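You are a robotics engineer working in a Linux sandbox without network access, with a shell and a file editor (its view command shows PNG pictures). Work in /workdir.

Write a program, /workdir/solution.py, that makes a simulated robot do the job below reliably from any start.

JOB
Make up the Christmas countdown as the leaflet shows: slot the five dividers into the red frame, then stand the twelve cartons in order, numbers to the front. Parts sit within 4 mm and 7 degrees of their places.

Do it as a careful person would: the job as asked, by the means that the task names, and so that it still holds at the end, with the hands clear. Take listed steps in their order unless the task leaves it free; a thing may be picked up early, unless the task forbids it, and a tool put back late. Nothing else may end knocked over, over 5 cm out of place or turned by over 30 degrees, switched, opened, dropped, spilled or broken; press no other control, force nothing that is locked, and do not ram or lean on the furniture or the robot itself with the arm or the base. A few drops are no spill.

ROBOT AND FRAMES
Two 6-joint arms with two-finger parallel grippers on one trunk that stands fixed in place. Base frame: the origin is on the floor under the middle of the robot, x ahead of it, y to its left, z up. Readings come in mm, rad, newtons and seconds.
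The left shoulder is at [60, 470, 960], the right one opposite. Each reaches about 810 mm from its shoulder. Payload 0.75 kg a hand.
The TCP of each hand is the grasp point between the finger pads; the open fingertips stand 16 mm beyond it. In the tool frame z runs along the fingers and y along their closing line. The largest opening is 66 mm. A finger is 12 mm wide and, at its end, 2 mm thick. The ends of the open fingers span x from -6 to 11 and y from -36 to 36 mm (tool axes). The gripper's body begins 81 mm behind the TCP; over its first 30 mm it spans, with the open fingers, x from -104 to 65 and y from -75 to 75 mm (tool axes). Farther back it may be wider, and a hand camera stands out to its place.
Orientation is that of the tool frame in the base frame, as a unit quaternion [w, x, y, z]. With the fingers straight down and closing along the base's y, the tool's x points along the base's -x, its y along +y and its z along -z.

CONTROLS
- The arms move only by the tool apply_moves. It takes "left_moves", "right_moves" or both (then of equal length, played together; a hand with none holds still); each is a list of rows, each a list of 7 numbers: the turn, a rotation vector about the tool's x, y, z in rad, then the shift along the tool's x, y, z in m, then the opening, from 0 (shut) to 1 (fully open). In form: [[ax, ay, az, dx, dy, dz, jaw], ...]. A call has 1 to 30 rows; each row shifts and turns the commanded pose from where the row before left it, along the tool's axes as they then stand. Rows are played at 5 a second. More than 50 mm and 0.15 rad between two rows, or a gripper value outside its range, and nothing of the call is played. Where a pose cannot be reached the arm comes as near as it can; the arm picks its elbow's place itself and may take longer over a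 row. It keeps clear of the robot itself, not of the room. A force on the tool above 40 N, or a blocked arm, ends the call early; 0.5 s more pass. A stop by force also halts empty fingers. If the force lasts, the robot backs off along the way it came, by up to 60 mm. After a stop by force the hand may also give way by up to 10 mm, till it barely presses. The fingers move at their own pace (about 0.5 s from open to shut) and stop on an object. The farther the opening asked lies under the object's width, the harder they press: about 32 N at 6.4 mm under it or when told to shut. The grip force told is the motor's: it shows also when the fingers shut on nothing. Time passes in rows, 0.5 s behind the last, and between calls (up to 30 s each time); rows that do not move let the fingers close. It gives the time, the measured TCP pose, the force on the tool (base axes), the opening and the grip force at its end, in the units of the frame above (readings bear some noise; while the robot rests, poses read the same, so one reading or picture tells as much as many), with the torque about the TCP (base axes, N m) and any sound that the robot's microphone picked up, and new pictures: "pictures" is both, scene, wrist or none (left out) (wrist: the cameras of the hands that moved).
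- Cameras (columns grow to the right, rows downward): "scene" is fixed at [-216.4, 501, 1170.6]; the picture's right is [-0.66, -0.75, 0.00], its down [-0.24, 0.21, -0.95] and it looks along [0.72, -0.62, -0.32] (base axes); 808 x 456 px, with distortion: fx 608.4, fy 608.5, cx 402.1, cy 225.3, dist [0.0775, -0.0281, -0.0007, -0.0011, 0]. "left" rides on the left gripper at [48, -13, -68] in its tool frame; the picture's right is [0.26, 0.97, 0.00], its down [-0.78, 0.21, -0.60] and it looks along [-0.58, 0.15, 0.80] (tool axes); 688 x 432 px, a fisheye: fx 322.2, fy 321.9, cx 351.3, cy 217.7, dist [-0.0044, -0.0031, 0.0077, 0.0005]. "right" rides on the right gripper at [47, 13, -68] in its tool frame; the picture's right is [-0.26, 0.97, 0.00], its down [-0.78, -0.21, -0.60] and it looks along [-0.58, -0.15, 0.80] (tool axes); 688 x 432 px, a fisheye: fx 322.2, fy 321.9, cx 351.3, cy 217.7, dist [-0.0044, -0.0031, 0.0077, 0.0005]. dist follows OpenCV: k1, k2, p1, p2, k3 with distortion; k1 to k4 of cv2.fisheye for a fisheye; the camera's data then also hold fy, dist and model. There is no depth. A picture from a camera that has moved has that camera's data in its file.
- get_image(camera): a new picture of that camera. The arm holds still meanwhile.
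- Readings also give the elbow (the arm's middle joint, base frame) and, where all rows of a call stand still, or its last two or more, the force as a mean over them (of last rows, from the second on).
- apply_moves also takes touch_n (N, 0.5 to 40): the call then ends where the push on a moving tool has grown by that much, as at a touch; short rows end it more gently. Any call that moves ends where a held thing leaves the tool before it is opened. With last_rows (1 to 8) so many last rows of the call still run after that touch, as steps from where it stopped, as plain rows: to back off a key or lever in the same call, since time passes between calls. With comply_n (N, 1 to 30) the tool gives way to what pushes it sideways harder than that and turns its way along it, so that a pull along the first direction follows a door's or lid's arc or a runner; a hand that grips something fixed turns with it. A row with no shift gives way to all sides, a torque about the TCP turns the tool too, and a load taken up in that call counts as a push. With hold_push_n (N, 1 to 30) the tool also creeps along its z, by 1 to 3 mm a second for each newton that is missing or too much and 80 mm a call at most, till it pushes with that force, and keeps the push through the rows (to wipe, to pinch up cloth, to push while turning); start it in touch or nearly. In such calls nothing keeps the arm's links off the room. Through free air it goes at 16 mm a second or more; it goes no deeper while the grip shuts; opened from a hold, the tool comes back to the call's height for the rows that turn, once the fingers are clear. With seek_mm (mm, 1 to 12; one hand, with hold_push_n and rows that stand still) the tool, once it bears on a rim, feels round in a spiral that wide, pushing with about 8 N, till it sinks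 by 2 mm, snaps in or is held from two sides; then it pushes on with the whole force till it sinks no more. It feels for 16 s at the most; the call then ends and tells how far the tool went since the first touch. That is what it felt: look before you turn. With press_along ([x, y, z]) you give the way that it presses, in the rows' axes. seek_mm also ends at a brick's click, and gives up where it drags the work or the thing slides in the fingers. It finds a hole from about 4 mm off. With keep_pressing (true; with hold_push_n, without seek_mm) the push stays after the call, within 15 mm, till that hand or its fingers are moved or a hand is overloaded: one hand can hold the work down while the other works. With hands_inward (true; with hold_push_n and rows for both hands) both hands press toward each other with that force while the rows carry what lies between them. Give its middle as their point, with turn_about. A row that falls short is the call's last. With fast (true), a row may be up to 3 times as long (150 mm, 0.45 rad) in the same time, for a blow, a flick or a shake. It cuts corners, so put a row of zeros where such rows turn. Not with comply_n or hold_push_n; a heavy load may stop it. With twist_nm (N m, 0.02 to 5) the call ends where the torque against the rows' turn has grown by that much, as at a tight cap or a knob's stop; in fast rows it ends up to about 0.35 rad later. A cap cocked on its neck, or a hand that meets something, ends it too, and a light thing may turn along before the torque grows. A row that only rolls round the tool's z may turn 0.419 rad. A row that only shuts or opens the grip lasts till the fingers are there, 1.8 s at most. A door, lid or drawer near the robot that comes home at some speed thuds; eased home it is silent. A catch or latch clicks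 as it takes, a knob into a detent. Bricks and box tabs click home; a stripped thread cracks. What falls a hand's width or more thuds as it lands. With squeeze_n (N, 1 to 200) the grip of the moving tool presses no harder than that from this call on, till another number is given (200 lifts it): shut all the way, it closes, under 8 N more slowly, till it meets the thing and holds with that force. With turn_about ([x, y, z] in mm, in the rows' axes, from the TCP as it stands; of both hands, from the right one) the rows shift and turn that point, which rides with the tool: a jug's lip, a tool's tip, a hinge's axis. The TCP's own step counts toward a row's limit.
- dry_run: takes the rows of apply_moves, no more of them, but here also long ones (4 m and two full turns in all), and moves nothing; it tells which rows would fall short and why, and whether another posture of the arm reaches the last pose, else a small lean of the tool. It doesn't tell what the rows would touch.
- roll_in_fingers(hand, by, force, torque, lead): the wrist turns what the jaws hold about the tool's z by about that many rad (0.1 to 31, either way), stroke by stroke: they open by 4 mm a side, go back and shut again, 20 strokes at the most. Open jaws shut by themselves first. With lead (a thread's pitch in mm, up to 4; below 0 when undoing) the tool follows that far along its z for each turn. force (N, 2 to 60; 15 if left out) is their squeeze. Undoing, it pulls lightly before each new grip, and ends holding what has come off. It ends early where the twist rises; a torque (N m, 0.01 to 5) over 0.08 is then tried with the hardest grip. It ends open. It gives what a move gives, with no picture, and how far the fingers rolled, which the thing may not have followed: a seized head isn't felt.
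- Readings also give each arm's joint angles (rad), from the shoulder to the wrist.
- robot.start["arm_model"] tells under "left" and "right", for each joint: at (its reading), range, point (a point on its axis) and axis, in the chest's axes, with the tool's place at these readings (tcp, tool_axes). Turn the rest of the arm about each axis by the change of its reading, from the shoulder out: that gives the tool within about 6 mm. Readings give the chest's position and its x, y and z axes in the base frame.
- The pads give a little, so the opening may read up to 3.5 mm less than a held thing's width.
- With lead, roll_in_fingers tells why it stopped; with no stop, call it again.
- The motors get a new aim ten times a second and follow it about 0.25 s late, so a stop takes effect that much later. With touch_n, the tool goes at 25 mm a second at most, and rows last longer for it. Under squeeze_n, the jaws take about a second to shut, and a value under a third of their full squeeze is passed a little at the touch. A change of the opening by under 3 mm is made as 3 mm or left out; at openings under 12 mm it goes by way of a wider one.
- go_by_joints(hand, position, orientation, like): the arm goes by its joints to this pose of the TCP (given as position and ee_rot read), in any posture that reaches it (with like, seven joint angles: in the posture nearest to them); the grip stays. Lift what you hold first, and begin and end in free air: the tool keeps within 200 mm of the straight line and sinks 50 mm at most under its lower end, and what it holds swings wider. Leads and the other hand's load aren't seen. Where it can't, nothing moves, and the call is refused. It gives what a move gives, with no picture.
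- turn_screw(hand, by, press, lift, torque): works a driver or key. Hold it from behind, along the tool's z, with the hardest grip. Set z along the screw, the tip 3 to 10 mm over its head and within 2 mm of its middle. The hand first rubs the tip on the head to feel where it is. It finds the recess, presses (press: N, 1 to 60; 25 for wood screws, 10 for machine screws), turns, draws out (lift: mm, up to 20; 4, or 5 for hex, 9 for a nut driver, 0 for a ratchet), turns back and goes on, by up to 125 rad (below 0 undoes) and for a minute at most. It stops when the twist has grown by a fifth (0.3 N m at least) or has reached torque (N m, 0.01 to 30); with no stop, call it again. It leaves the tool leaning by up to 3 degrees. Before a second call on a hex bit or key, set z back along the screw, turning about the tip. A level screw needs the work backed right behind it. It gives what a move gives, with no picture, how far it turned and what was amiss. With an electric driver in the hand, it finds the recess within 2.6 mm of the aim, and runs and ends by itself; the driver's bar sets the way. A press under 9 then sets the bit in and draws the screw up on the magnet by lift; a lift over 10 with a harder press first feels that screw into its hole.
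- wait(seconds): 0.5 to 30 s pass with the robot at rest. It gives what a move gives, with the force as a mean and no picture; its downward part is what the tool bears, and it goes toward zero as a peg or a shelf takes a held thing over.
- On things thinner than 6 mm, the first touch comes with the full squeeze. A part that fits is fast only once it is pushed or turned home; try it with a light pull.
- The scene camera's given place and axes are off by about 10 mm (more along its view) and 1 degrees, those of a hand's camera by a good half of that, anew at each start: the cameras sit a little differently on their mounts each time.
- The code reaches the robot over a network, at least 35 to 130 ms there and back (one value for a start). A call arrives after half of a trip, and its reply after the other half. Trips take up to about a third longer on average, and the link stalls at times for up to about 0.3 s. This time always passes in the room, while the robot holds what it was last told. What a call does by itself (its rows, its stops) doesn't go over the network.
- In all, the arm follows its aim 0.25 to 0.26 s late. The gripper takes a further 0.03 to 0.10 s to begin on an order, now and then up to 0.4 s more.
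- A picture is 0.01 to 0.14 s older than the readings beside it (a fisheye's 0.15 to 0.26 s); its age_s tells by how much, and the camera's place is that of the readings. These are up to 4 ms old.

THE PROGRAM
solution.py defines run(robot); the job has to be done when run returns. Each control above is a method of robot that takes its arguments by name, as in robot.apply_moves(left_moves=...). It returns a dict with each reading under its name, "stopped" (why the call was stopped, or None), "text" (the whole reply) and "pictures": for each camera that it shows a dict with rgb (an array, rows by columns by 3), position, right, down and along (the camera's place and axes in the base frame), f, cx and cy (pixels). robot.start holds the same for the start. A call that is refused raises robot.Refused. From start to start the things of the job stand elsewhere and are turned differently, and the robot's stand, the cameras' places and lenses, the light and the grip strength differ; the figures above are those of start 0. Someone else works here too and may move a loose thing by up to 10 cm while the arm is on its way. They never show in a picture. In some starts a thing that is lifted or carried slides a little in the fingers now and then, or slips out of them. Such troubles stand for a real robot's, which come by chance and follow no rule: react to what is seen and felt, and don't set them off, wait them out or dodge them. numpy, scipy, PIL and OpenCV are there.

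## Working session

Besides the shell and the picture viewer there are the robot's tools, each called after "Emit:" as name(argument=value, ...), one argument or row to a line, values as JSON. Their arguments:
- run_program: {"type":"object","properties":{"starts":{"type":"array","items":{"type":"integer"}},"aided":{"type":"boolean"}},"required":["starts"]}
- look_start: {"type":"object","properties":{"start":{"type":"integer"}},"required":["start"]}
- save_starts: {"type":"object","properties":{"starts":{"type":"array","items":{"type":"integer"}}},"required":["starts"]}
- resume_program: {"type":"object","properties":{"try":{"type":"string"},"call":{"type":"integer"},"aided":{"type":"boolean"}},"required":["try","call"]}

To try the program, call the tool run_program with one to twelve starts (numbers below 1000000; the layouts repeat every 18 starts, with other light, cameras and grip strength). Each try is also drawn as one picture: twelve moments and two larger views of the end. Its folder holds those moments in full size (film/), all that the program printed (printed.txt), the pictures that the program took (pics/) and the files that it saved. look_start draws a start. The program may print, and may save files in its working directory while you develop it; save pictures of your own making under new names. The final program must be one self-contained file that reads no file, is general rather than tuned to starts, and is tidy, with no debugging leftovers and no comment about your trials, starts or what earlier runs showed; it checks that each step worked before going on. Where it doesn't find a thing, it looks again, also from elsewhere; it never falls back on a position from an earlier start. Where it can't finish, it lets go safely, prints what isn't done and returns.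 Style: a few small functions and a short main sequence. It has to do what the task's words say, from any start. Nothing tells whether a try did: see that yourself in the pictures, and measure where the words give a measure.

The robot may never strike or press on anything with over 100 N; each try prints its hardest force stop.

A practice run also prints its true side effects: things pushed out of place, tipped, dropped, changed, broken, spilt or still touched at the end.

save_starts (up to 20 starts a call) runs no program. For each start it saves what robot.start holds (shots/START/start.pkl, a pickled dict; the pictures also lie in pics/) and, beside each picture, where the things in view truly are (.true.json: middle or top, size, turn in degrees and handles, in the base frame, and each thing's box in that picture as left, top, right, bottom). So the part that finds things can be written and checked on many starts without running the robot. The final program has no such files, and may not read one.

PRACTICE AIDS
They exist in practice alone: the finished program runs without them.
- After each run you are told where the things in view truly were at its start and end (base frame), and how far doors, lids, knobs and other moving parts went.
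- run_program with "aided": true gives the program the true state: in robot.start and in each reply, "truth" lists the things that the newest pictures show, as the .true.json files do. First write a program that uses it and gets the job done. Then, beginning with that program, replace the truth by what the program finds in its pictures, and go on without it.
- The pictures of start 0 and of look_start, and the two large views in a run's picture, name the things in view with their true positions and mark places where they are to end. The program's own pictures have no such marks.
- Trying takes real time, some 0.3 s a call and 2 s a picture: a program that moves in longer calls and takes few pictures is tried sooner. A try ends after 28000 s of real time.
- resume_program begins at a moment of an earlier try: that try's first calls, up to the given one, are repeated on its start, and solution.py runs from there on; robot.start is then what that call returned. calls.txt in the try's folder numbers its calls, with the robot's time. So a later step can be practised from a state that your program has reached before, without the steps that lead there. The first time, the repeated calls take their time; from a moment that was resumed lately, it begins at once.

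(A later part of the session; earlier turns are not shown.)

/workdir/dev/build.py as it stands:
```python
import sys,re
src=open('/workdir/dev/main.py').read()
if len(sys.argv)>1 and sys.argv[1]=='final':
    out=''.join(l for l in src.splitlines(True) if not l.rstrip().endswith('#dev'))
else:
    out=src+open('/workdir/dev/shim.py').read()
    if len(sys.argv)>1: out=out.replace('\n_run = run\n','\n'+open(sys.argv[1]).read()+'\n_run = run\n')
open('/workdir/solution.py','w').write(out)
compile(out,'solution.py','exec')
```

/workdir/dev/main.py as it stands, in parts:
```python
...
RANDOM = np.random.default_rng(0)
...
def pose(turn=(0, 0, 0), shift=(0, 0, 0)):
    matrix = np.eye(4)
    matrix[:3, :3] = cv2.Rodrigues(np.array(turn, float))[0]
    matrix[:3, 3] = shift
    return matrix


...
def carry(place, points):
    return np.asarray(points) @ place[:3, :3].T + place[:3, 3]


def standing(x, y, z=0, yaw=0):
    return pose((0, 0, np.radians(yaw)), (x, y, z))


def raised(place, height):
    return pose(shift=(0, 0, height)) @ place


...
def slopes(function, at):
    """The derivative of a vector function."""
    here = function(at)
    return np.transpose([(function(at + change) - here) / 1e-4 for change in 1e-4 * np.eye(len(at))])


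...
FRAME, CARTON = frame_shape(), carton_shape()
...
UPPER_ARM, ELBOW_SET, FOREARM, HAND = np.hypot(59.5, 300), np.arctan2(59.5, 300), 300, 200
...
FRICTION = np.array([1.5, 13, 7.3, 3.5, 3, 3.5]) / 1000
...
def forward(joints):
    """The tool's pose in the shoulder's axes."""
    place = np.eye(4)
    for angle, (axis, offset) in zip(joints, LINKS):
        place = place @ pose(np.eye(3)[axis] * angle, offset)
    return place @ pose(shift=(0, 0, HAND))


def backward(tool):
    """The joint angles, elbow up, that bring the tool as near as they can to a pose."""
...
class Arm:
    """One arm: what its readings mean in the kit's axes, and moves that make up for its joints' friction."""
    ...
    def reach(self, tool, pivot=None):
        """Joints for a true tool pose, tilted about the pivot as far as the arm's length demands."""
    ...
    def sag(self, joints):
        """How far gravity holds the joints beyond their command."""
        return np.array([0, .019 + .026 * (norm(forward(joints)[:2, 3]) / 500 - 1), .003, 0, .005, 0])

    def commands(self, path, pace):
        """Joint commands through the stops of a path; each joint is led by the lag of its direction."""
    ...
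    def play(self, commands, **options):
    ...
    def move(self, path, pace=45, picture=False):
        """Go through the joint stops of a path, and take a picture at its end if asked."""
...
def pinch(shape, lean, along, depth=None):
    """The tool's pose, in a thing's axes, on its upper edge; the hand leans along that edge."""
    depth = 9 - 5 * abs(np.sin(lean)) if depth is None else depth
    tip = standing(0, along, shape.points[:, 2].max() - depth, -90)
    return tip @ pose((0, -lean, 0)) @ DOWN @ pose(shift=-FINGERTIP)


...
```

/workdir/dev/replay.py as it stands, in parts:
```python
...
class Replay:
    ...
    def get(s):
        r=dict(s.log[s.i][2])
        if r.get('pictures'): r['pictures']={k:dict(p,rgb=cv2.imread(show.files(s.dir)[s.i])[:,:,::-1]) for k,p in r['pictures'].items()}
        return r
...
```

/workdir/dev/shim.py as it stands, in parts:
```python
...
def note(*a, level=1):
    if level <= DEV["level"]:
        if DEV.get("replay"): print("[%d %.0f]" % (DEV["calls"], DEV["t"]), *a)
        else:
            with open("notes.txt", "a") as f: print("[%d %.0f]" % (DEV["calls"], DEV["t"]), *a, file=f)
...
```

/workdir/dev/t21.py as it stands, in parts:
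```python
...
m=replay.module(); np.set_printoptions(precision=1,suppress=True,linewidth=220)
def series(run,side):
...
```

```bash
cd /workdir/dev; cat > t26.py <<'EOF'
from t21 import *
sh,S=series(sys.argv[1],'left'); np.set_printoptions(precision=2,suppress=True)
last=None
for rows,q,r in S:
    tag=r.get('tag')
    if tag in (None,'back'): continue
    T=sh@m.forward(q); c=m.backward(inv(sh)@rows[-1])
    J=m.slopes(lambda x:(lambda B:np.r_[(B[:3,3]-T[:3,3])/1000,Ro.from_matrix(B[:3,:3]@T[:3,:3].T).as_rotvec()])(sh@m.forward(x)),q)
    tau=J.T@np.r_[r.get('left_mean force',r['left_wrist_force']),r['left_moment']]
    if tag=='load': print(); D=[]
    print(tag,' '.join('%3d'%v for v in 1000*(q-c)),'|',' '.join('%5.2f'%v for v in tau),'|',' '.join('%5.1f'%v for v in r['left_position']-rows[-1][:3,3]))
EOF
python t26.py 14
```

```text
load   0  17  11   5   4   0 | -1.27  1.80  2.64  0.28  2.05  0.02 |  -3.6   1.7 -15.2
none ry   0  16  11   6   2   1 | -1.99  1.88  3.75  0.28  3.37 -0.02 |  -3.4   1.6 -14.9
none ry   0  15  11   6   1   2 | -1.73  1.58  3.17  0.23  2.90  0.05 |  -3.1   1.7 -14.6
none ry   0  14  10   6   1   3 | -2.26  1.90  4.01  0.25  3.70  0.01 |  -3.2   1.6 -13.8
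none ry  -1  13  10   6   1   4 | -1.96  1.65  3.56  0.22  3.35  0.01 |  -3.0   1.5 -13.5
none ry  -1  14  12   6   0   5 | -1.65  1.32  2.98  0.15  2.82 -0.00 |  -2.9   1.5 -13.4
none ry  -1  13  12   6  -1   6 | -1.51  1.08  2.53  0.12  2.43  0.01 |  -2.7   1.5 -13.3
none ry  -1  12  12   6  -2   7 | -1.25  0.91  2.23  0.12  2.15 -0.01 |  -2.6   1.4 -13.2
none ry  -1  11   9   6   0  -3 | -2.38  1.62  3.95  0.14  3.86  0.01 |  -2.6   1.1 -11.0
none ry  -1  11   9   6   0  -2 | -0.59 -0.51  0.51 -0.10  1.05  0.01 |  -2.5   1.1 -11.2
none ry  -1  10  11   6  -2  -1 | -0.40 -0.63  0.22 -0.09  0.75  0.04 |  -2.5   1.1 -11.5
none ry  -1   9  13   6  -4   0 | -0.42 -0.70  0.16 -0.14  0.69 -0.02 |  -2.6   1.0 -11.7
none ry  -2   8  15   6  -6   0 | -0.39 -0.55  0.23 -0.11  0.68 -0.02 |  -2.5   1.1 -12.0
none ry  -2   9  17   6  -7   1 | -0.54 -0.60  0.18 -0.11  0.68  0.05 |  -2.3   1.3 -12.3
none ry  -2   8  19   6  -9   2 | -0.36 -0.53  0.22 -0.07  0.67  0.02 |  -2.3   1.3 -12.5
none ry  -1   9  13   4   0   2 | -2.67  1.72  4.26  0.27  4.25  0.04 |  -3.0   1.2 -11.9

load   0  39   8   6   0   2 |  2.23  0.17 -2.80  0.24 -3.87  0.05 |  -2.6   3.3 -28.5
none rz   0  38   7   5   1   2 |  1.49  0.91 -1.66  0.38 -2.82  0.11 |  -2.7   3.3 -27.7
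none rz   0  36   5   5   2   3 |  1.47  0.76 -1.56  0.28 -2.61  0.03 |  -2.9   3.2 -27.2
none rz   0  37   0   5   6   2 | -0.86  2.74  2.48  0.46  1.44  0.03 |  -2.8   2.8 -25.1
none rz   1  36  -2   5  10   2 | -0.36  1.90  1.40  0.35  0.60  0.04 |  -2.8   2.9 -24.3
none rz   1  37  -4   5  11   3 | -0.30  1.65  1.08  0.30  0.31  0.05 |  -2.5   2.9 -23.6
none rz   1  38  -7   9  10  -2 |  0.72  0.63 -0.53  0.01 -1.03 -0.05 |  -1.7   3.3 -23.5
none rz   1  38  -9   9  11  -1 |  1.97 -0.55 -2.52 -0.07 -2.93 -0.06 |  -1.8   3.3 -23.3
none rz   1  38  -8   9  13  -1 |  1.72 -0.30 -2.16 -0.05 -2.59 -0.01 |  -1.8   3.2 -23.1
none rz   1  39 -10   9  12   0 |  1.43 -0.13 -1.87 -0.06 -2.32 -0.04 |  -1.7   3.1 -22.9
none rz   1  36  16   5  -8   2 |  3.09 -0.79 -4.60  0.08 -5.31  0.03 |  -2.2   3.7 -29.8
none rz   1  36  14   5  -7   3 |  2.97 -0.37 -4.06  0.15 -4.90  0.01 |  -2.3   3.6 -29.3
none rz   2  37  13   4  -5   3 |  2.42 -0.21 -3.53  0.07 -4.30 -0.02 |  -2.2   3.8 -28.7
none rz   2  35  14   3  -4   4 |  2.43 -0.21 -3.24  0.15 -3.98  0.01 |  -2.5   3.6 -28.0
none rz   2  34  12   3  -3   4 |  2.22  0.19 -2.72  0.21 -3.57  0.04 |  -2.5   3.6 -27.5
none rz   2  33  11   3  -1   5 | -0.43  3.30  2.52  0.56  1.05  0.01 |  -2.6   3.6 -26.6

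load   0  12   6   7   1  -3 | -2.39  1.69  4.31  0.11  4.17 -0.04 |  -2.0   1.8 -11.8
none x   0  11   7   7   0  -3 | -2.34  1.36  3.80  0.04  3.78 -0.03 |  -2.0   1.7 -11.7
none x   0  12   9   6   0  -2 | -0.74 -0.26  0.90 -0.11  1.27 -0.02 |  -2.2   1.7 -11.9
none x   0  10  12   6  -1  -1 | -0.67 -0.18  0.80 -0.14  1.10 -0.05 |  -2.3   1.7 -12.2
none x   0   9  14   6  -2  -1 | -0.54 -0.19  0.72 -0.11  1.01 -0.04 |  -2.6   1.8 -12.2
none x   0  10  17   6  -4   0 | -0.64 -0.32  0.56 -0.14  0.89 -0.01 |  -2.8   1.8 -12.4
none x  -1   9  19   5  -5   0 | -0.60 -0.22  0.60 -0.11  0.88 -0.02 |  -3.0   1.9 -12.6
none x  -1   7  17   5  -2  -1 | -2.47  1.82  4.39  0.12  4.24 -0.03 |  -2.9   1.3 -11.7
none x  -1   7  17   6  -3   0 | -2.25  1.46  3.79  0.02  3.73 -0.07 |  -2.9   1.3 -11.6
none x  -1  10  12   6  -1  -1 | -2.59  1.89  4.42  0.09  4.27 -0.07 |  -2.8   1.2 -11.3
none x  -1   8  12   5  -2   0 | -2.09  1.57  3.83  0.12  3.74 -0.02 |  -2.8   1.1 -11.3
none x  -1   7  15   5  -3  -2 | -1.65  1.10  2.87  0.04  2.83 -0.03 |  -2.9   1.1 -11.2
none x  -2   8  15   5  -4  -1 | -1.43  0.78  2.33 -0.02  2.36 -0.04 |  -3.0   1.1 -11.3
none x  -2   7  18   7  -3   0 | -1.82  1.13  2.98  0.04  2.96 -0.04 |  -3.3   1.2 -11.4
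none x  -2   8  10   6   0  -2 | -2.63  1.69  4.26  0.03  4.31 -0.01 |  -2.8   1.1 -10.8
none x  -2   9  13   6   0  -1 | -2.28  1.30  3.64  0.05  3.73 -0.02 |  -2.8   1.1 -10.7

load  -2  15   2   9   3  -2 |  0.05 -1.18 -0.92 -0.24 -0.32 -0.00 |  -2.7   0.3 -12.0
sh ry  -2  14  -2  10   6  -3 |  0.35 -1.88 -1.67 -0.36 -0.80 -0.02 |  -1.9   0.7 -10.1
sh ry  -2  13   1  10   3  -2 | -0.85 -0.18  1.07 -0.12  1.48 -0.04 |  -1.9   0.7 -10.4
sh ry  -2  14   8  10  -1   0 |  1.30 -2.33 -3.00 -0.31 -2.21 -0.02 |  -2.0   1.1 -12.7
sh ry  -1  15   3   8  -2  -2 | -0.48 -0.74 -0.07 -0.02  0.44  0.06 |  -1.5   0.6 -11.9
sh ry  -1  14   8   8  -3  -1 |  0.20 -1.36 -1.47 -0.16 -0.89  0.05 |  -1.8   1.0 -13.5
sh ry  -1  14  12   8  -6   0 |  0.68 -1.54 -1.74 -0.06 -1.11  0.08 |  -1.6   1.0 -13.6
sh ry  -1  13  21   6 -13   2 |  0.48 -0.65 -1.08  0.03 -0.90  0.02 |  -2.0   1.4 -16.5
sh ry  -1  12  18   6 -11   0 |  1.21 -1.65 -2.44 -0.17 -1.93  0.01 |  -1.7   0.9 -14.5
sh ry  -1  11  13   8  -6   0 |  1.39 -1.76 -2.75 -0.26 -2.24 -0.02 |  -2.3   0.8 -13.3
sh ry  -1  10  17   8  -7   0 |  0.50 -1.17 -1.29 -0.22 -0.87 -0.03 |  -2.3   0.9 -13.5
sh ry  -1   9  19   8  -9   1 |  0.78 -0.95 -1.35 -0.11 -1.02 -0.02 |  -2.3   1.0 -13.7
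sh ry  -2  15  -1   8   7  -4 | -2.31  1.18  3.56  0.08  3.84  0.03 |  -2.5   0.8 -11.0
sh ry  -2  16   0   8   4  -3 |  0.13 -1.71 -1.35 -0.21 -0.51  0.01 |  -2.1   0.6 -11.4
sh ry  -2  17  -4   8   6  -4 | -0.26 -1.18 -0.53 -0.21  0.14 -0.01 |  -1.9   0.4 -10.6
sh ry  -1  16   1   8   3  -3 | -1.37  0.37  1.76 -0.00  2.02  0.01 |  -1.8   0.7 -11.8

load   0  39   8   6  -4  -2 |  2.43  0.07 -3.08  0.21 -4.14  0.00 |  -2.4   3.2 -29.0
sh rz   0  38   7   6   0  -2 |  1.62  1.24 -1.22  0.40 -2.40  0.01 |  -2.7   3.0 -27.9
sh rz   0  38   5   5   0  -1 |  1.14  0.91 -1.06  0.34 -1.95  0.07 |  -2.4   3.0 -27.3
sh rz   0  37   9   5  -2   1 |  1.70  0.80 -1.60  0.34 -2.54  0.04 |  -2.5   3.1 -28.9
sh rz   1  36   0   5   3   1 | -0.10  2.11  1.14  0.34  0.14  0.01 |  -2.3   2.5 -25.1
sh rz   1  37   0   5   6   2 |  0.24  1.78  0.53  0.28 -0.49 -0.00 |  -2.6   2.7 -25.2
sh rz   1  38   0   9   0  -4 |  2.06 -0.24 -2.79 -0.05 -3.43 -0.03 |  -1.8   2.8 -25.1
sh rz   0  38   6   9  -2  -3 |  0.93  1.94  0.31  0.33 -0.85 -0.03 |  -2.7   2.8 -27.3
sh rz   0  36   3   9   1  -5 |  0.99  1.51 -0.57  0.18 -1.60 -0.01 |  -2.9   2.6 -26.7
sh rz   0  37  10   9  -2  -2 |  3.18 -0.63 -4.50  0.01 -5.31 -0.04 |  -3.0   3.0 -28.9
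sh rz   0  36   9   9  -1  -2 |  2.07  0.49 -2.48  0.14 -3.42 -0.00 |  -2.8   2.9 -28.0
sh rz   0  36   7   9   0  -1 |  0.82  1.78 -0.11  0.27 -1.29 -0.02 |  -3.1   2.8 -27.2
sh rz   0  37  -1   9   2  -3 |  1.34  0.41 -1.49  0.03 -2.24 -0.05 |  -1.8   2.3 -23.5
sh rz   0  35  -9   8   9  -4 |  1.42 -0.15 -1.81  0.03 -2.21 -0.04 |  -1.8   1.9 -20.9
sh rz   0  36 -11   8  10  -4 |  0.89  0.46 -0.66  0.12 -1.11 -0.03 |  -1.8   1.9 -20.6
sh rz   0  37 -11   8  12  -3 |  0.93  0.32 -1.04  0.10 -1.55 -0.01 |  -2.0   2.1 -21.1

load  -2  10   8   7   0  -3 | -1.89  1.22  3.58  0.12  3.73 -0.02 |  -2.9   0.7 -11.6
sh x  -2  11   7   7   0  -3 | -2.17  0.91  3.31 -0.01  3.56 -0.01 |  -3.0   0.7 -11.1
sh x  -2  12   6   6   0  -5 |  0.01 -1.28 -0.68 -0.23  0.06 -0.03 |  -2.4   0.4 -10.6
sh x  -2  13  -1   7   2  -4 |  0.28 -2.11 -1.85 -0.39 -0.88 -0.01 |  -1.5  -0.2  -9.6
sh x  -2  12   0   7   3  -4 | -0.05 -1.38 -0.83 -0.27 -0.08 -0.03 |  -2.1   0.0 -10.1
sh x  -2  15  -3   7   2  -7 | -0.10 -1.14 -0.45 -0.22  0.25 -0.02 |  -1.6  -0.3  -9.2
sh x  -3  16  -4   6   3  -7 |  0.20 -1.56 -1.05 -0.27 -0.25 -0.03 |  -1.6  -0.2  -9.5
sh x  -3  15   3   8   0  -4 |  0.69 -1.95 -2.02 -0.26 -1.21  0.04 |  -2.2   0.2 -12.0
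sh x  -3  14   2   8   0  -3 | -0.57 -0.74 -0.02 -0.22  0.57 -0.02 |  -1.9   0.1 -10.7
sh x  -3  15   0   8   2  -7 | -0.07 -1.31 -0.64 -0.26  0.13 -0.02 |  -1.9  -0.1  -9.8
sh x  -3  17  -4   7   3  -7 |  0.68 -2.22 -2.33 -0.38 -1.44 -0.03 |  -1.6  -0.2  -9.9
sh x  -1  16  -1   7   3  -7 | -0.39 -0.80  0.03 -0.18  0.68 -0.02 |  -2.1   0.0 -10.3
sh x  -2  15   0   7   2  -6 | -0.62 -0.09  0.78 -0.07  1.09  0.01 |  -2.1  -0.1 -10.7
sh x  -2  14   3   7   1  -5 | -0.70 -0.50  0.43 -0.20  0.94 -0.02 |  -2.3   0.0 -10.9
sh x  -2  15  -1   6   4  -7 | -0.28 -0.75  0.12 -0.17  0.73 -0.03 |  -2.3   0.0 -10.1
sh x  -2  14   1   6   3  -6 | -0.53 -0.73 -0.01 -0.25  0.58 -0.05 |  -2.4   0.0 -10.4

load  -2  19  -6  10   9  -4 | -2.20  1.33  3.55  0.17  3.54  0.03 |  -2.5   0.3 -11.8
roll ry  -2  19  -4  11   4  -1 | -1.40  0.80  2.19  0.11  2.16  0.03 |  -2.3   0.2 -12.4
roll ry  -2  18   1  11  -1   1 |  0.94 -1.17 -1.91 -0.03 -1.64  0.08 |  -1.8   0.5 -14.0
roll ry  -2  17   0  11   3   0 | -1.61  1.15  2.62  0.17  2.50  0.02 |  -2.3   0.5 -12.9
roll ry  -3  16  -1  11   2  -2 | -1.09  0.18  1.52  0.11  1.83  0.04 |  -1.7   0.6 -12.0
roll ry  -3  19   1  11  -1   0 |  1.16 -1.82 -2.64 -0.07 -2.11  0.06 |  -1.5   0.6 -14.0
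roll ry  -3  18  -1  13   3  -5 | -1.51  0.79  2.24  0.06  2.25 -0.02 |  -1.7   0.6 -12.4
roll ry  -3  17   5   8   2   0 | -1.82  2.18  3.83  0.26  3.34 -0.03 |  -2.8   0.4 -14.1
roll ry  -3  16   6   8   3   0 | -1.41  1.39  2.65  0.17  2.36  0.02 |  -3.1   0.6 -13.7
roll ry  -3  15   1  10  -1   0 | -0.55 -0.48  0.34 -0.04  0.64  0.03 |  -1.9   0.2 -11.6
roll ry  -1  17   4   8   2  -2 | -0.98  0.41  1.28 -0.03  1.28  0.02 |  -3.0   0.5 -13.8
roll ry  -1  16  15   8  -4   4 | -1.85  2.29  3.57  0.35  3.07  0.08 |  -3.3   1.5 -17.6
roll ry  -2  17   7  10  -3   0 |  0.80 -1.15 -1.66 -0.08 -1.30  0.04 |  -2.2   0.8 -14.6
roll ry  -2  16   5  11  -4   1 |  1.14 -1.79 -2.42 -0.06 -1.86  0.07 |  -1.2   1.1 -13.7
roll ry  -2  20  -9  13   7  -7 | -2.46  1.91  4.39  0.22  4.37 -0.00 |  -1.3   0.4 -11.8
roll ry  -2  21  -5  13   3  -4 |  0.79 -1.78 -2.54 -0.22 -2.05  0.07 |  -1.2   0.6 -12.9

load   0  42   3  10  -6   2 |  3.24 -0.59 -4.38  0.22 -5.30  0.07 |  -1.3   3.3 -29.5
roll rz  -1  41   2  12   0  -4 |  1.98  0.79 -2.05  0.27 -3.28  0.04 |  -2.0   3.0 -28.6
roll rz  -1  40   3  10   0  -1 |  1.89  0.73 -1.87  0.27 -2.86  0.03 |  -2.4   2.9 -28.8
roll rz  -1  39   2  10   1   1 |  1.97  0.83 -1.75  0.29 -2.79  0.01 |  -2.7   2.8 -28.5
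roll rz   0  40   2  10   1   2 |  2.02  0.10 -2.67  0.17 -3.47  0.06 |  -2.6   2.7 -28.3
roll rz   0  39  -8  13   4  -8 |  0.94  0.77 -0.82  0.20 -1.62  0.04 |  -1.5   2.2 -24.6
roll rz   0  40  -2  12   1  -4 |  0.42  2.00  0.34  0.40 -0.85  0.05 |  -1.9   2.6 -26.4
roll rz   0  39   0  11  -4   1 |  1.63  0.85 -1.59  0.33 -2.64  0.07 |  -1.6   2.6 -27.4
roll rz   0  36  13  11 -10   4 |  3.03 -0.41 -4.36  0.19 -5.23  0.10 |  -2.0   2.9 -28.9
roll rz   0  35   4  12  -4  -2 |  1.52  0.77 -1.57  0.21 -2.45  0.01 |  -1.5   2.5 -25.7
roll rz   0  35   5   9   0   0 |  0.77  2.03  0.40  0.39 -0.92  0.00 |  -2.6   2.4 -25.2
roll rz   0  36   3  11  -7   1 |  2.33 -0.77 -3.60  0.14 -4.05  0.08 |  -0.8   2.4 -25.0
roll rz  -1  35  12  11  -9   3 |  2.76 -0.66 -4.08  0.04 -4.78  0.03 |  -1.9   2.9 -28.2
roll rz  -1  33   7  13   0   0 |  0.55  1.56 -0.01  0.31 -0.93  0.03 |  -2.8   3.1 -26.3
roll rz  -1  34   5  11  -3  -2 | -0.36  2.69  2.02  0.43  0.78  0.01 |  -2.0   2.7 -25.4
roll rz  -1  35   2  11  -1   2 |  2.54 -1.23 -4.05  0.09 -4.31  0.11 |  -1.6   2.4 -24.6

load  -4  10  10  10  -1   1 | -2.72  1.63  4.24  0.20  4.13  0.01 |  -2.5   1.2 -11.8
roll x  -2  13   2  12   2  -5 | -2.65  1.76  4.45  0.14  4.35 -0.03 |  -2.3   0.8 -11.0
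roll x  -2  14   2  11   0   0 | -0.97  0.10  1.17  0.08  1.31  0.03 |  -1.6   0.6 -11.0
roll x  -2  12   5  11  -2   0 | -1.02 -0.06  1.18  0.02  1.48  0.02 |  -1.8   0.6 -11.2
roll x  -2  11   6  13  -2   0 | -0.70 -0.02  1.22  0.05  1.58  0.04 |  -2.0   0.8 -11.4
roll x  -2  17   3  13  -2   2 |  0.98 -1.95 -2.71 -0.20 -2.06  0.06 |  -1.6   0.3 -13.5
roll x  -3  16   5  12   0  -5 | -2.06  1.83  3.52  0.18  3.18  0.01 |  -2.8   0.8 -13.5
roll x  -3  14   8  10  -4  -1 | -1.55  1.29  2.71  0.20  2.58  0.05 |  -2.2   0.5 -13.6
roll x  -3  13   2  13  -1  -3 | -1.05  0.01  1.27  0.01  1.60  0.03 |  -1.6   0.4 -10.7
roll x  -3  19  -3  12   0   1 |  0.93 -2.29 -2.94 -0.20 -2.18  0.09 |  -1.4   0.0 -12.7
roll x  -3  17   1  11   1  -6 | -1.00  0.83  2.00  0.06  1.90 -0.01 |  -2.6   0.4 -13.7
roll x  -3  17   6  11  -4   4 |  0.96 -1.83 -2.53 -0.10 -1.94  0.10 |  -1.8   0.1 -14.8
roll x  -4  15   3  12   0   0 | -0.59 -0.32  0.48  0.01  0.72  0.06 |  -1.6   0.8 -12.4
roll x  -2  14   6  12   3   0 | -1.90  1.22  2.80  0.15  2.74  0.05 |  -2.7   1.1 -12.7
roll x  -2  13   0  11   2  -2 |  0.79 -1.54 -1.66 -0.13 -1.06  0.01 |  -1.9   0.5 -10.6
roll x  -2  12   1  13   1  -1 | -1.41 -0.05  1.71 -0.00  2.11  0.03 |  -1.8   0.5 -10.2
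```

```bash
cd /workdir/dev; cat > x5.py <<'EOF'
RATES = np.array([2.5, 6, 15, 4, 6, 1]) / 1000
def glide_path(arm, tool, pivot, rises, rate):
    tool = arm.tool(arm.reach(tool, pivot))
    def path(angle):
        turn = rate * np.array([np.cos(angle), np.sin(angle), 0])
        return np.array([arm.reach(pose(turn * rise, pivot + (0, 0, rise)) @ pose(shift=-pivot) @ tool, pivot + (0, 0, rise)) for rise in rises])
    def merit(p):
        d = np.diff(p, axis=0); return ((d * np.sign(d.sum(0))).min(0) / RATES).min()
    best = max(map(path, np.linspace(0, 2 * np.pi, 16, endpoint=False)), key=merit)
    return best, merit(best)
def run(robot):
    arm = Arm(robot, "left")
    cases = [(421, 60, 25), (513, 20, 42), (513, 20, 25), (555, 60, 48), (605, 90, 48), (605, 0, 48)]
    for rate, gain in [(0, .6), (.0015, .6), (.003, .6), (.0015, 1), (.0015, .3)]:
      for x, y, lean in cases:
        best = min((standing(x, y, 835, yaw) for yaw in (0, 180)), key=lambda p: norm(carry(inv(arm.shoulder) @ p @ pinch(CARTON, np.radians(lean), 0), (0, 0, -200))))
        grasp = pinch(CARTON, np.radians(lean), 0)
        path, merit = glide_path(arm, best @ grasp, best[:3, 3], [28, 20, 16, 12, 8, 4, 0], rate)
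        foot = carry(inv(grasp), [(18, 18, 0), (-18, 18, 0), (0, -18, 0)])
        marks = lambda q: carry(arm.tool(q), foot).ravel()
        arm.leads = np.outer([-1, 1], FRICTION); arm.play(arm.commands([path[0]], 45)[:31]) if len(arm.commands([path[0]], 45)) < 32 else arm.move([path[0]])
        ways = np.sign(path[-1] - path[1]); lead = ways * FRICTION; out = []
        arm.move([path[0] - ways * .01], pace=20)
        for q in path[1:]:
            goal = q + lead - arm.sag(q)
            arm.play([*np.linspace(arm.command, goal, 4), goal])
            miss = marks(arm.joints) - marks(q); J = slopes(marks, q)
            lead = lead - gain * solve(J.T @ J + 3e3 * np.eye(6), J.T @ miss)
            out.append(miss.reshape(3, 3).mean(0))
        arm.ways = ways; out = np.array(out)
        note(rate, gain, x, y, lean, "bend %.2f merit %.1f" % (path[-1][2] - ELBOW_SET, merit), "x", out[:, 0].round(1), "y", out[:, 1].round(1), "z", out[:, 2].round(1))
EOF
python build.py x5.py
```

```text
(no output)
```

Emit:
run_program(
  starts=[9],
)

```text
start 9: the program ran to its end; ended at 342 s after 241 calls; force stops 0; side effects: none; picture: runs/015_start9/film.png
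truly, at the start (base frame, mm): long divider middle [383.0, 80.0, 759.0], turned -90.0 degrees; long divider middle [328.0, 80.0, 759.0], turned -90.0 degrees; short divider middle [393.0, 305.0, 759.0], turned -90.0 degrees; short divider middle [333.0, 305.0, 759.0], turned -90.0 degrees; short divider middle [373.0, -145.0, 759.0], turned -90.0 degrees; red favor carton middle [573.0, -220.0, 775.0], turned -85.0 degrees; cream favor carton middle [488.0, 230.0, 775.0], turned -98.0 degrees; green favor carton middle [507.0, -133.0, 775.0], turned -43.0 degrees; pink favor carton middle [573.0, 305.0, 775.0], turned -94.0 degrees; teal favor carton middle [583.0, -80.0, 775.0], turned -63.0 degrees; gold favor carton middle [508.0, 389.0, 775.0], turned -132.0 degrees; white favor carton middle [573.0, 230.0, 775.0], turned -85.0 degrees; blue favor carton middle [488.0, -220.0, 775.0], turned -98.0 degrees; orange favor carton middle [488.0, 305.0, 775.0], turned -78.0 degrees; purple favor carton middle [488.0, -70.0, 775.0], turned -94.0 degrees; brown favor carton middle [590.0, 371.0, 775.0], turned 60.0 degrees
truly, at the end (base frame, mm): long divider middle [383.0, 80.0, 759.0], turned -90.0 degrees; long divider middle [328.0, 80.0, 759.0], turned -90.0 degrees; short divider middle [393.0, 305.0, 759.0], turned -90.0 degrees; short divider middle [333.0, 305.0, 759.0], turned -90.0 degrees; short divider middle [373.0, -145.0, 759.0], turned -90.0 degrees; red favor carton middle [573.0, -220.0, 775.0], turned -85.0 degrees; cream favor carton middle [488.0, 230.0, 775.0], turned -98.0 degrees; green favor carton middle [507.0, -133.0, 775.0], turned -43.0 degrees; pink favor carton middle [573.0, 305.0, 775.0], turned -94.0 degrees; teal favor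 carton middle [583.0, -80.0, 775.0], turned -63.0 degrees; gold favor carton middle [508.0, 389.0, 775.0], turned -132.0 degrees; white favor carton middle [573.0, 230.0, 775.0], turned -85.0 degrees; blue favor carton middle [488.0, -220.0, 775.0], turned -98.0 degrees; orange favor carton middle [488.0, 305.0, 775.0], turned -78.0 degrees; purple favor carton middle [488.0, -70.0, 775.0], turned -94.0 degrees; brown favor carton middle [590.0, 371.0, 775.0], turned 60.0 degrees
real 171 cpu 5 calls 241 sim 342.4
```

```bash
cd /workdir; cat runs/015_start9/printed.txt; grep -v move runs/015_start9/notes.txt | sed 's/^\[[0-9 ]*\] //'
```

```text
real 171 cpu 5 calls 241 sim 342.4
0 0.6 421 60 25 bend 1.20 merit -0.0 x [-0.2 -0.3 -0.7 -0.9 -0.2 -0.4] y [-0.2 -0.4 -0.1 -0.4 -0.1  0.2] z [ 0.2  0.8 -0.7  0.2 -0.  -0.2]
0 0.6 513 20 42 bend 0.82 merit -0.0 x [ 1.5  0.7  0.8  0.1 -0.6 -0.8] y [ 1.2  1.3  0.6  0.3  0.3 -0.1] z [ 1.3  0.7  0.5 -1.  -0.2 -0.4]
0 0.6 513 20 25 bend 0.41 merit -0.0 x [-1.6 -0.7 -0.2  0.3 -0.2 -0.4] y [ 1.1 -0.5 -1.2 -1.3  0.1  0.3] z [-3.6 -1.2  2.3  1.7 -2.4  0.5]
0 0.6 555 60 48 bend 0.78 merit -0.0 x [-0.2 -0.  -0.1  0.4 -0.3  0. ] y [0.7 0.4 0.7 0.5 0.1 0.1] z [ 0.4  1.6 -0.5  0.6  0.8  0.7]
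0 0.6 605 90 48 bend 0.41 merit -0.0 x [-0.7  0.   0.1 -0.3 -0.9 -0. ] y [ 1.4  0.   0.  -1.5 -1.7 -0.6] z [-5.7 -3.  -2.7  1.7  2.3  2.4]
0 0.6 605 0 48 bend 0.30 merit 0.0 x [-0.2  0.7  0.4 -0.3 -0.3 -1.6] y [ 1.1  0.6  0.4 -0.3 -0.6 -1. ] z [-1.9  2.   1.4 -0.7  1.8 -2.8]
0.0015 0.6 421 60 25 bend 1.20 merit 0.5 x [ 0.2  0.3 -0.5 -0.7  1.3 -0.7] y [-0.2  0.7 -0.5  0.7  0.3 -0.8] z [ 0.9 -0.3 -0.7  0.5  0.6 -0.4]
0.0015 0.6 513 20 42 bend 0.82 merit 0.5 x [ 0.1 -0.2 -0.1 -1.   0.5  1.2] y [ 0.3 -0.3 -0.1  0.1  0.7  0.4] z [-0.3  1.6  0.9 -1.2 -1.2  2.4]
0.0015 0.6 513 20 25 bend 0.41 merit 0.3 x [-0.7 -0.3 -0.2  1.7  0.8 -0.3] y [ 1.2  1.   0.3 -0.9 -0.2  0. ] z [ 1.1  0.9  1.2  1.7  0.1 -1.3]
0.0015 0.6 555 60 48 bend 0.78 merit 0.4 x [ 1.2 -0.7 -0.4  0.1  0.4 -0.8] y [ 1.1  0.1 -0.3  0.6 -0.6  0. ] z [ 1.5 -0.9  1.  -0.3  1.   0.3]
0.0015 0.6 605 90 48 bend 0.41 merit 0.3 x [-0.3  0.9  1.5  0.9 -1.4 -1.1] y [ 0.6  0.5 -0.1  0.7  1.  -0.1] z [ 2.2  0.1  2.6  0.6 -1.4 -0.3]
0.0015 0.6 605 0 48 bend 0.30 merit 0.3 x [ 0.8  0.  -0.7  0.1  0.1  0.2] y [ 0.4  0.6  0.1 -0.5 -0.6 -0.6] z [ 1.7  3.1  0.8  1.4 -1.2  2.5]
0.003 0.6 421 60 25 bend 1.20 merit 0.6 x [ 0.8 -0.3 -0.4  0.7 -0.8  0.1] y [ 1.1  0.4  1.2  0.8 -1.  -0.5] z [-0.1  0.5  0.1 -0.4 -0.3  1.1]
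0.003 0.6 513 20 42 bend 0.82 merit 0.8 x [-0.3  1.7  0.5  0.2 -0.9 -0.3] y [ 2.1  1.2 -0.7  0.5  0.7 -0.2] z [ 0.8  0.6 -0.3  0.2  0.3 -0.1]
0.003 0.6 513 20 25 bend 0.41 merit 1.0 x [ 1.4 -0.1 -0.2 -0.2 -0.3  0.2] y [ 2.   1.   0.4 -1.  -0.2 -1.1] z [ 0.7  1.4 -0.1  0.5 -0.5  1.1]
0.003 0.6 555 60 48 bend 0.78 merit 0.8 x [-0.  -0.4 -0.2  0.5  0.2 -0.3] y [ 1.6  0.9  0.6  0.4 -1.6  0.3] z [-4.3 -1.3 -0.7  0.7  0.2  0.4]
0.003 0.6 605 90 48 bend 0.41 merit 0.9 x [ 0.9  0.7 -0.5 -1.6  0.3  0.1] y [ 1.   1.6  0.4 -0.4 -0.8  0.3] z [ 1.1  0.7  0.6 -0.1 -0.  -0.2]
0.003 0.6 605 0 48 bend 0.30 merit 0.9 x [-0.7  0.1 -0.3 -0.5 -0.2  0.2] y [ 1.6 -1.1 -0.5  0.1 -0.7 -0.2] z [ 3.5  1.9  1.3  0.6  0.7 -0.8]
0.0015 1 421 60 25 bend 1.20 merit 0.5 x [ 0.7 -0.9 -0.5 -0.6 -0.1 -0.2] y [-0.   0.1  1.1 -0.8 -0.1  0.4] z [ 0.8 -0.7  0.3 -1.6  0.9  0.7]
0.0015 1 513 20 42 bend 0.82 merit 0.5 x [-1.5  0.8 -0.7  0.9  0.9 -0.6] y [ 0.1  0.6 -0.3  0.2  0.8  0.1] z [ 1.1  0.8 -0.8  0.   0.5 -0.6]
0.0015 1 513 20 25 bend 0.41 merit 0.3 x [-0.7 -0.1  0.4  1.6 -2.1 -0.4] y [ 1.2 -0.  -0.5 -0.2  1.2 -0.2] z [ 2.1 -0.8  0.6  3.5 -4.8 -0.3]
0.0015 1 555 60 48 bend 0.78 merit 0.4 x [-0.1 -1.3 -0.2  0.4  0.4  0.5] y [ 0.5 -0.   0.9 -0.3 -0.3 -0.7] z [ 2.2 -1.9 -0.7  2.4 -0.3  0.1]
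0.0015 1 605 90 48 bend 0.41 merit 0.3 x [-0.2  0.9 -0.6 -1.3  0.1 -1.2] y [ 1.7  1.5 -1.2 -0.7 -1.4 -0.8] z [ 1.2  2.8 -1.3 -1.   0.3 -0.1]
0.0015 1 605 0 48 bend 0.30 merit 0.3 x [ 0.7 -1.5 -0.2 -0.2  0.9  0.2] y [-0.1  0.4 -0.4 -0.1  0.2  0.3] z [ 7.2 -3.4 -0.4  2.6 -0.9 -0.2]
0.0015 0.3 421 60 25 bend 1.20 merit 0.5 x [-0.8 -1.  -0.5 -1.3 -0.7  0.9] y [ 1.4  1.2  0.8  0.4  0.9 -0.3] z [-0.2 -1.3 -0.  -1.7  0.7 -0.1]
0.0015 0.3 513 20 42 bend 0.82 merit 0.5 x [ 0.3 -1.5 -1.2  0.1  1.  -0.4] y [0.9 0.2 0.3 0.7 0.5 0.1] z [ 1.6  0.6  0.8  0.4  0.8 -0. ]
0.0015 0.3 513 20 25 bend 0.41 merit 0.3 x [-0.5  1.2 -0.  -1.1  0.3 -0.1] y [ 1.5  0.5 -0.9  0.6  0.2 -0.6] z [ 1.2  5.1  1.9 -0.6 -0.8 -0.1]
0.0015 0.3 555 60 48 bend 0.78 merit 0.4 x [ 0.5 -0.8 -0.6 -1.2 -1.3 -0.5] y [-0.3 -0.1  0.3  0.7  0.   0. ] z [ 0.3 -0.3  0.5 -0.6 -0.2  1.2]
0.0015 0.3 605 90 48 bend 0.41 merit 0.3 x [-0.5 -1.4 -1.3  0.1  0.2  0.6] y [-0.2  0.7  0.8  0.8  1.   0.2] z [ 0.3  0.8  3.1 -0.7  0.2 -0. ]
0.0015 0.3 605 0 48 bend 0.30 merit 0.3 x [-0.6 -1.3 -0.9 -0.6 -0.5 -0.8] y [ 0.1 -0.2  1.3 -0.3 -0.7 -0.6] z [ 3.8  4.8  1.7  0.4  0.5 -0.4]
```

```bash
cd /workdir/dev; cat > x5.py <<'EOF'
def run(robot):
    arm = Arm(robot, "left")
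    cases = [(421, 60, 25), (513, 20, 42), (513, 20, 25), (555, 60, 48), (605, 90, 48), (605, 0, 48)]
    for mode, gain in [("none", 0), ("shift", .7), ("joints", .7), ("joints", 1)]:
      for x, y, lean in cases:
        best = min((standing(x + RANDOM.random(), y + RANDOM.random(), 835, yaw) for yaw in (0, 180)), key=lambda p: norm(carry(inv(arm.shoulder) @ p @ pinch(CARTON, np.radians(lean), 0), (0, 0, -200))))
        grasp = pinch(CARTON, np.radians(lean), 0)
        end = arm.tool(arm.reach(best @ grasp, best[:3, 3]))
        at = lambda rise: backward(inv(arm.shoulder) @ raised(end, rise))
        foot = carry(inv(grasp), [(18, 18, 0), (-18, 18, 0), (0, -18, 0)])
        marks = lambda q: carry(arm.tool(q), foot).ravel()
        arm.leads = np.outer([-1, 1], FRICTION); arm.move([at(45)])
        arm.leads = np.outer([-1, 1], FRICTION); arm.move([at(30)], pace=10)
        out = []; aim = forward(arm.command)
        for rise in range(30, 0, -3):
            miss = marks(arm.joints) - marks(at(rise)); m = miss.reshape(3, 3).mean(0); out.append(np.r_[m, 0])
            if abs(m[:2]).max() > .6 and rise > 12 and gain:
                out[-1][3] = 1
                if mode == "shift": aim = pose(shift=-gain * m * (1, 1, 0)) @ aim
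                else:
                    J = slopes(marks, arm.joints); aim = forward(backward(aim) - gain * solve(J.T @ J + 3e3 * np.eye(6), J.T @ (miss - np.tile((0, 0, m[2]), 3))))
            aim = raised(aim, -3); goal = backward(aim)
            arm.play([*np.linspace(arm.command, goal, 3), goal])
        out = np.array(out)
        note(mode, gain, x, y, lean, "x", " ".join("%4.1f" % v + "* "[int(c == 0)] for v, c in out[:, [0, 3]]), "y", " ".join("%4.1f" % v for v in out[:, 1]), "z", " ".join("%2.0f" % v for v in out[:, 2]))
EOF
python build.py x5.py
```

```text
(no output)
```

Emit:
run_program(
  starts=[9],
)

```text
start 9: the program ran to its end; ended at 369 s after 289 calls; force stops 0; side effects: none; picture: runs/016_start9/film.png
truly, at the start (base frame, mm): long divider middle [383.0, 80.0, 759.0], turned -90.0 degrees; long divider middle [328.0, 80.0, 759.0], turned -90.0 degrees; short divider middle [393.0, 305.0, 759.0], turned -90.0 degrees; short divider middle [333.0, 305.0, 759.0], turned -90.0 degrees; short divider middle [373.0, -145.0, 759.0], turned -90.0 degrees; red favor carton middle [573.0, -220.0, 775.0], turned -85.0 degrees; cream favor carton middle [488.0, 230.0, 775.0], turned -98.0 degrees; green favor carton middle [507.0, -133.0, 775.0], turned -43.0 degrees; pink favor carton middle [573.0, 305.0, 775.0], turned -94.0 degrees; teal favor carton middle [583.0, -80.0, 775.0], turned -63.0 degrees; gold favor carton middle [508.0, 389.0, 775.0], turned -132.0 degrees; white favor carton middle [573.0, 230.0, 775.0], turned -85.0 degrees; blue favor carton middle [488.0, -220.0, 775.0], turned -98.0 degrees; orange favor carton middle [488.0, 305.0, 775.0], turned -78.0 degrees; purple favor carton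 middle [488.0, -70.0, 775.0], turned -94.0 degrees; brown favor carton middle [590.0, 371.0, 775.0], turned 60.0 degrees
truly, at the end (base frame, mm): long divider middle [383.0, 80.0, 759.0], turned -90.0 degrees; long divider middle [328.0, 80.0, 759.0], turned -90.0 degrees; short divider middle [393.0, 305.0, 759.0], turned -90.0 degrees; short divider middle [333.0, 305.0, 759.0], turned -90.0 degrees; short divider middle [373.0, -145.0, 759.0], turned -90.0 degrees; red favor carton middle [573.0, -220.0, 775.0], turned -85.0 degrees; cream favor carton middle [488.0, 230.0, 775.0], turned -98.0 degrees; green favor carton middle [507.0, -133.0, 775.0], turned -43.0 degrees; pink favor carton middle [573.0, 305.0, 775.0], turned -94.0 degrees; teal favor carton middle [583.0, -80.0, 775.0], turned -63.0 degrees; gold favor carton middle [508.0, 389.0, 775.0], turned -132.0 degrees; white favor carton middle [573.0, 230.0, 775.0], turned -85.0 degrees; blue favor carton middle [488.0, -220.0, 775.0], turned -98.0 degrees; orange favor carton middle [488.0, 305.0, 775.0], turned -78.0 degrees; purple favor carton middle [488.0, -70.0, 775.0], turned -94.0 degrees; brown favor carton middle [590.0, 371.0, 775.0], turned 60.0 degrees
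real 172 cpu 1 calls 289 sim 369.4
```

```bash
cd /workdir; cat runs/016_start9/printed.txt; grep -v move runs/016_start9/notes.txt | sed 's/^\[[0-9 ]*\] //'
```

```text
real 172 cpu 1 calls 289 sim 369.4
none 0 421 60 25 x  0.4  -0.3   0.1   0.7  -0.0   0.2   0.2   0.3   0.4   0.1  y -0.1  0.7  0.2 -0.2  0.5 -0.0 -0.2 -0.2 -0.1 -0.1 z -0 -1 -0  0 -0  0  0 -0 -2 -1
none 0 513 20 42 x  2.6   1.1   2.0   1.8   1.6   1.0   1.7   2.0   1.4   2.2  y  0.4  1.2  0.5  0.9  1.1  1.2  1.1  1.1  1.0  0.6 z  1 -1  1  0  1 -0  2  2 -0  1
none 0 513 20 25 x  2.2   0.4  -0.4  -0.8  -1.0  -0.8  -0.9  -0.5  -1.3  -0.6  y -1.8 -1.6 -1.2 -0.7 -0.5 -0.4 -0.6 -1.0 -0.1 -0.6 z -1 -4 -4 -3 -4 -4 -3 -2 -4 -0
none 0 555 60 48 x  1.4   1.6   1.7   1.5   0.5   0.1   0.6   1.3   0.8   1.7  y  1.4  0.9  1.0  0.9  1.1  1.2  0.9  0.7  1.2  0.7 z  2  2  2  2  2  1  2  2  1  2
none 0 605 90 48 x  0.9   1.1   2.0   1.6   1.4   1.0   1.2   0.0  -0.3   0.2  y  2.3  1.9  1.8  1.1  1.3  1.1  0.5  1.2  1.1  0.7 z -2  3  1  0 -0  0 -0 -3 -1 -2
none 0 605 0 48 x -2.9   0.4  -0.1  -0.5  -0.1  -0.6  -0.5  -1.1  -1.4  -1.9  y  0.0 -0.6 -0.3 -0.3 -0.4  0.4  0.2  0.4  0.6  1.0 z -12 -3 -2 -0  1 -2 -1 -3 -2 -0
shift 0.7 421 60 25 x -0.7* -0.6  -0.2* -0.2* -0.3   0.4   0.1   0.7   0.7   0.5  y -0.0 -0.2 -0.8 -0.7 -0.4  0.2  0.2 -0.1 -0.1  0.2 z  1  1  1  0  1  1  1  1  1 -0
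shift 0.7 513 20 42 x -0.3* -0.6* -0.4   0.9*  1.0*  0.4   1.0   0.4   0.1   1.0  y -0.9  0.2  0.0 -0.2 -0.2  0.4  0.1  0.2  0.5 -0.2 z  2  1  1  2  2  2  3  1  1  2
shift 0.7 513 20 25 x  0.7* -0.5  -0.6* -0.1  -0.0  -0.5  -0.7  -1.0  -0.8  -1.1  y -1.7 -0.6 -0.6  0.0  0.0  0.5  0.8  0.9  1.0  1.0 z -3 -3 -3 -3 -2 -4 -3 -1 -3 -3
shift 0.7 555 60 48 x  0.7*  0.3  -0.5  -0.0   0.1   0.3  -0.3   0.4   0.9   0.1  y -0.5 -0.1  0.4 -0.1 -0.2 -0.4  0.0 -0.1 -0.1  0.2 z  3  1 -1  2  2  2  2  3  3  2
shift 0.7 605 90 48 x  2.1* -0.2  -0.8* -0.6*  0.1* -0.5* -1.6  -1.6  -0.6   0.2  y  0.2 -0.3  0.0  0.1 -1.0 -0.8 -0.7 -0.7 -0.7 -1.4 z -4 -3 -3 -2 -0  1 -3 -1  3  4
shift 0.7 605 0 48 x -0.4* -0.4   0.7* -0.7* -0.2   0.3  -0.9  -1.3  -1.3  -0.1  y -1.8 -0.3 -1.0 -0.4  0.5  0.3  0.9  1.1  1.2  0.7 z -3 -2  3 -3 -1  2 -1 -3 -2  2
joints 0.7 421 60 25 x  0.5*  0.0*  0.2* -0.0   0.2   0.3   0.2   0.1   0.4   0.3  y -1.5 -0.7 -0.8 -0.5  0.1  0.2  0.3  0.3  0.1  0.1 z  1  1  1  2  2  1  1  1  1  0
joints 0.7 513 20 42 x  0.4* -0.4*  0.3* -0.4   0.0  -0.3  -0.3  -0.1  -0.6  -0.9  y -1.7 -1.3 -1.0  0.4 -0.0  0.5  0.3  0.0  0.3  0.6 z  2  1  2  0  3  3  2  3  2  1
joints 0.7 513 20 25 x -0.5* -0.7* -0.1* -2.0*  0.4*  1.1*  0.9   1.4   1.1   0.9  y -3.0 -1.7 -1.5  0.7  0.8  0.8  1.2  1.0  1.6  1.6 z -2 -3 -1 -2  1 -0 -1 -1 -1 -3
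joints 0.7 555 60 48 x -0.0* -0.8* -0.9* -1.1*  0.1*  0.6   2.1   1.4   2.0   1.1  y -1.2 -0.6 -0.4  0.1 -0.9 -0.5 -0.1  0.2  0.1  0.4 z  4  1  1  0 -2 -1  1  0  2  1
joints 0.7 605 90 48 x -0.4* -0.6* -1.5* -0.4* -0.9* -0.4   0.3   1.0   1.6   2.6  y -1.7 -1.8 -1.4 -0.9  0.5  0.2  0.0  0.0 -0.1 -0.8 z -2 -2 -2  1 -2 -0  2  4  6  9
joints 0.7 605 0 48 x  0.7* -0.7* -1.5*  0.7*  0.6   0.6* -1.1  -0.3   0.2   0.9  y -1.9 -1.0 -0.4 -0.5  0.2  0.5  1.2  1.3  1.3  0.8 z  1 -1 -1  7  4  1 -3 -1  1  4
joints 1 421 60 25 x  0.9* -1.0* -1.4*  0.2*  1.4*  1.6* -0.9  -0.2  -0.0  -0.3  y -4.0 -0.8 -0.1  0.8  0.7  0.2  0.8  0.1  0.1 -0.5 z  5  2  4  6  8 10  9 12 13 13
joints 1 513 20 42 x  1.9* -0.5  -0.6* -1.1* -1.2* -1.2*  0.3   0.9   1.7   1.8  y -0.2 -0.1 -1.0 -0.9 -0.2  0.5  0.6  0.2 -0.5 -0.6 z  3  1  3  2  2  1 -0  2  4  3
joints 1 513 20 25 x  0.3* -1.7* -0.4*  0.7*  0.3*  1.1*  0.6   1.1   0.8   0.2  y -3.6 -0.5  1.0  0.3  0.8  0.6  0.8  0.3  0.7  0.9 z -1 -3  1  0 -1 -2 -1  1 -1 -2
joints 1 555 60 48 x  1.4* -0.4*  0.2   0.5  -0.2   0.2   0.0   0.7  -0.1   0.2  y -1.5 -1.1  0.3  0.3  0.6  0.3  0.4 -0.0  0.5  0.5 z  3  3  4  4  3  3  3  5  3  3
joints 1 605 90 48 x  0.0*  0.1* -0.9* -0.6*  1.0*  0.0   0.5  -0.5  -0.2   0.0  y -2.3 -0.8  0.9 -0.5  0.2  0.5  0.3  0.7  0.4  0.7 z -1 -2 -1  1  4  1  2  1  1  1
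joints 1 605 0 48 x -0.6*  0.5   0.8* -0.5  -0.5* -0.1   1.0   0.3   0.6  -0.9  y -3.2  0.3 -0.3 -0.4  0.7  0.3 -0.5  0.3  0.2  0.7 z -1 -2  4  8  2  6  9  4  2 -3
```

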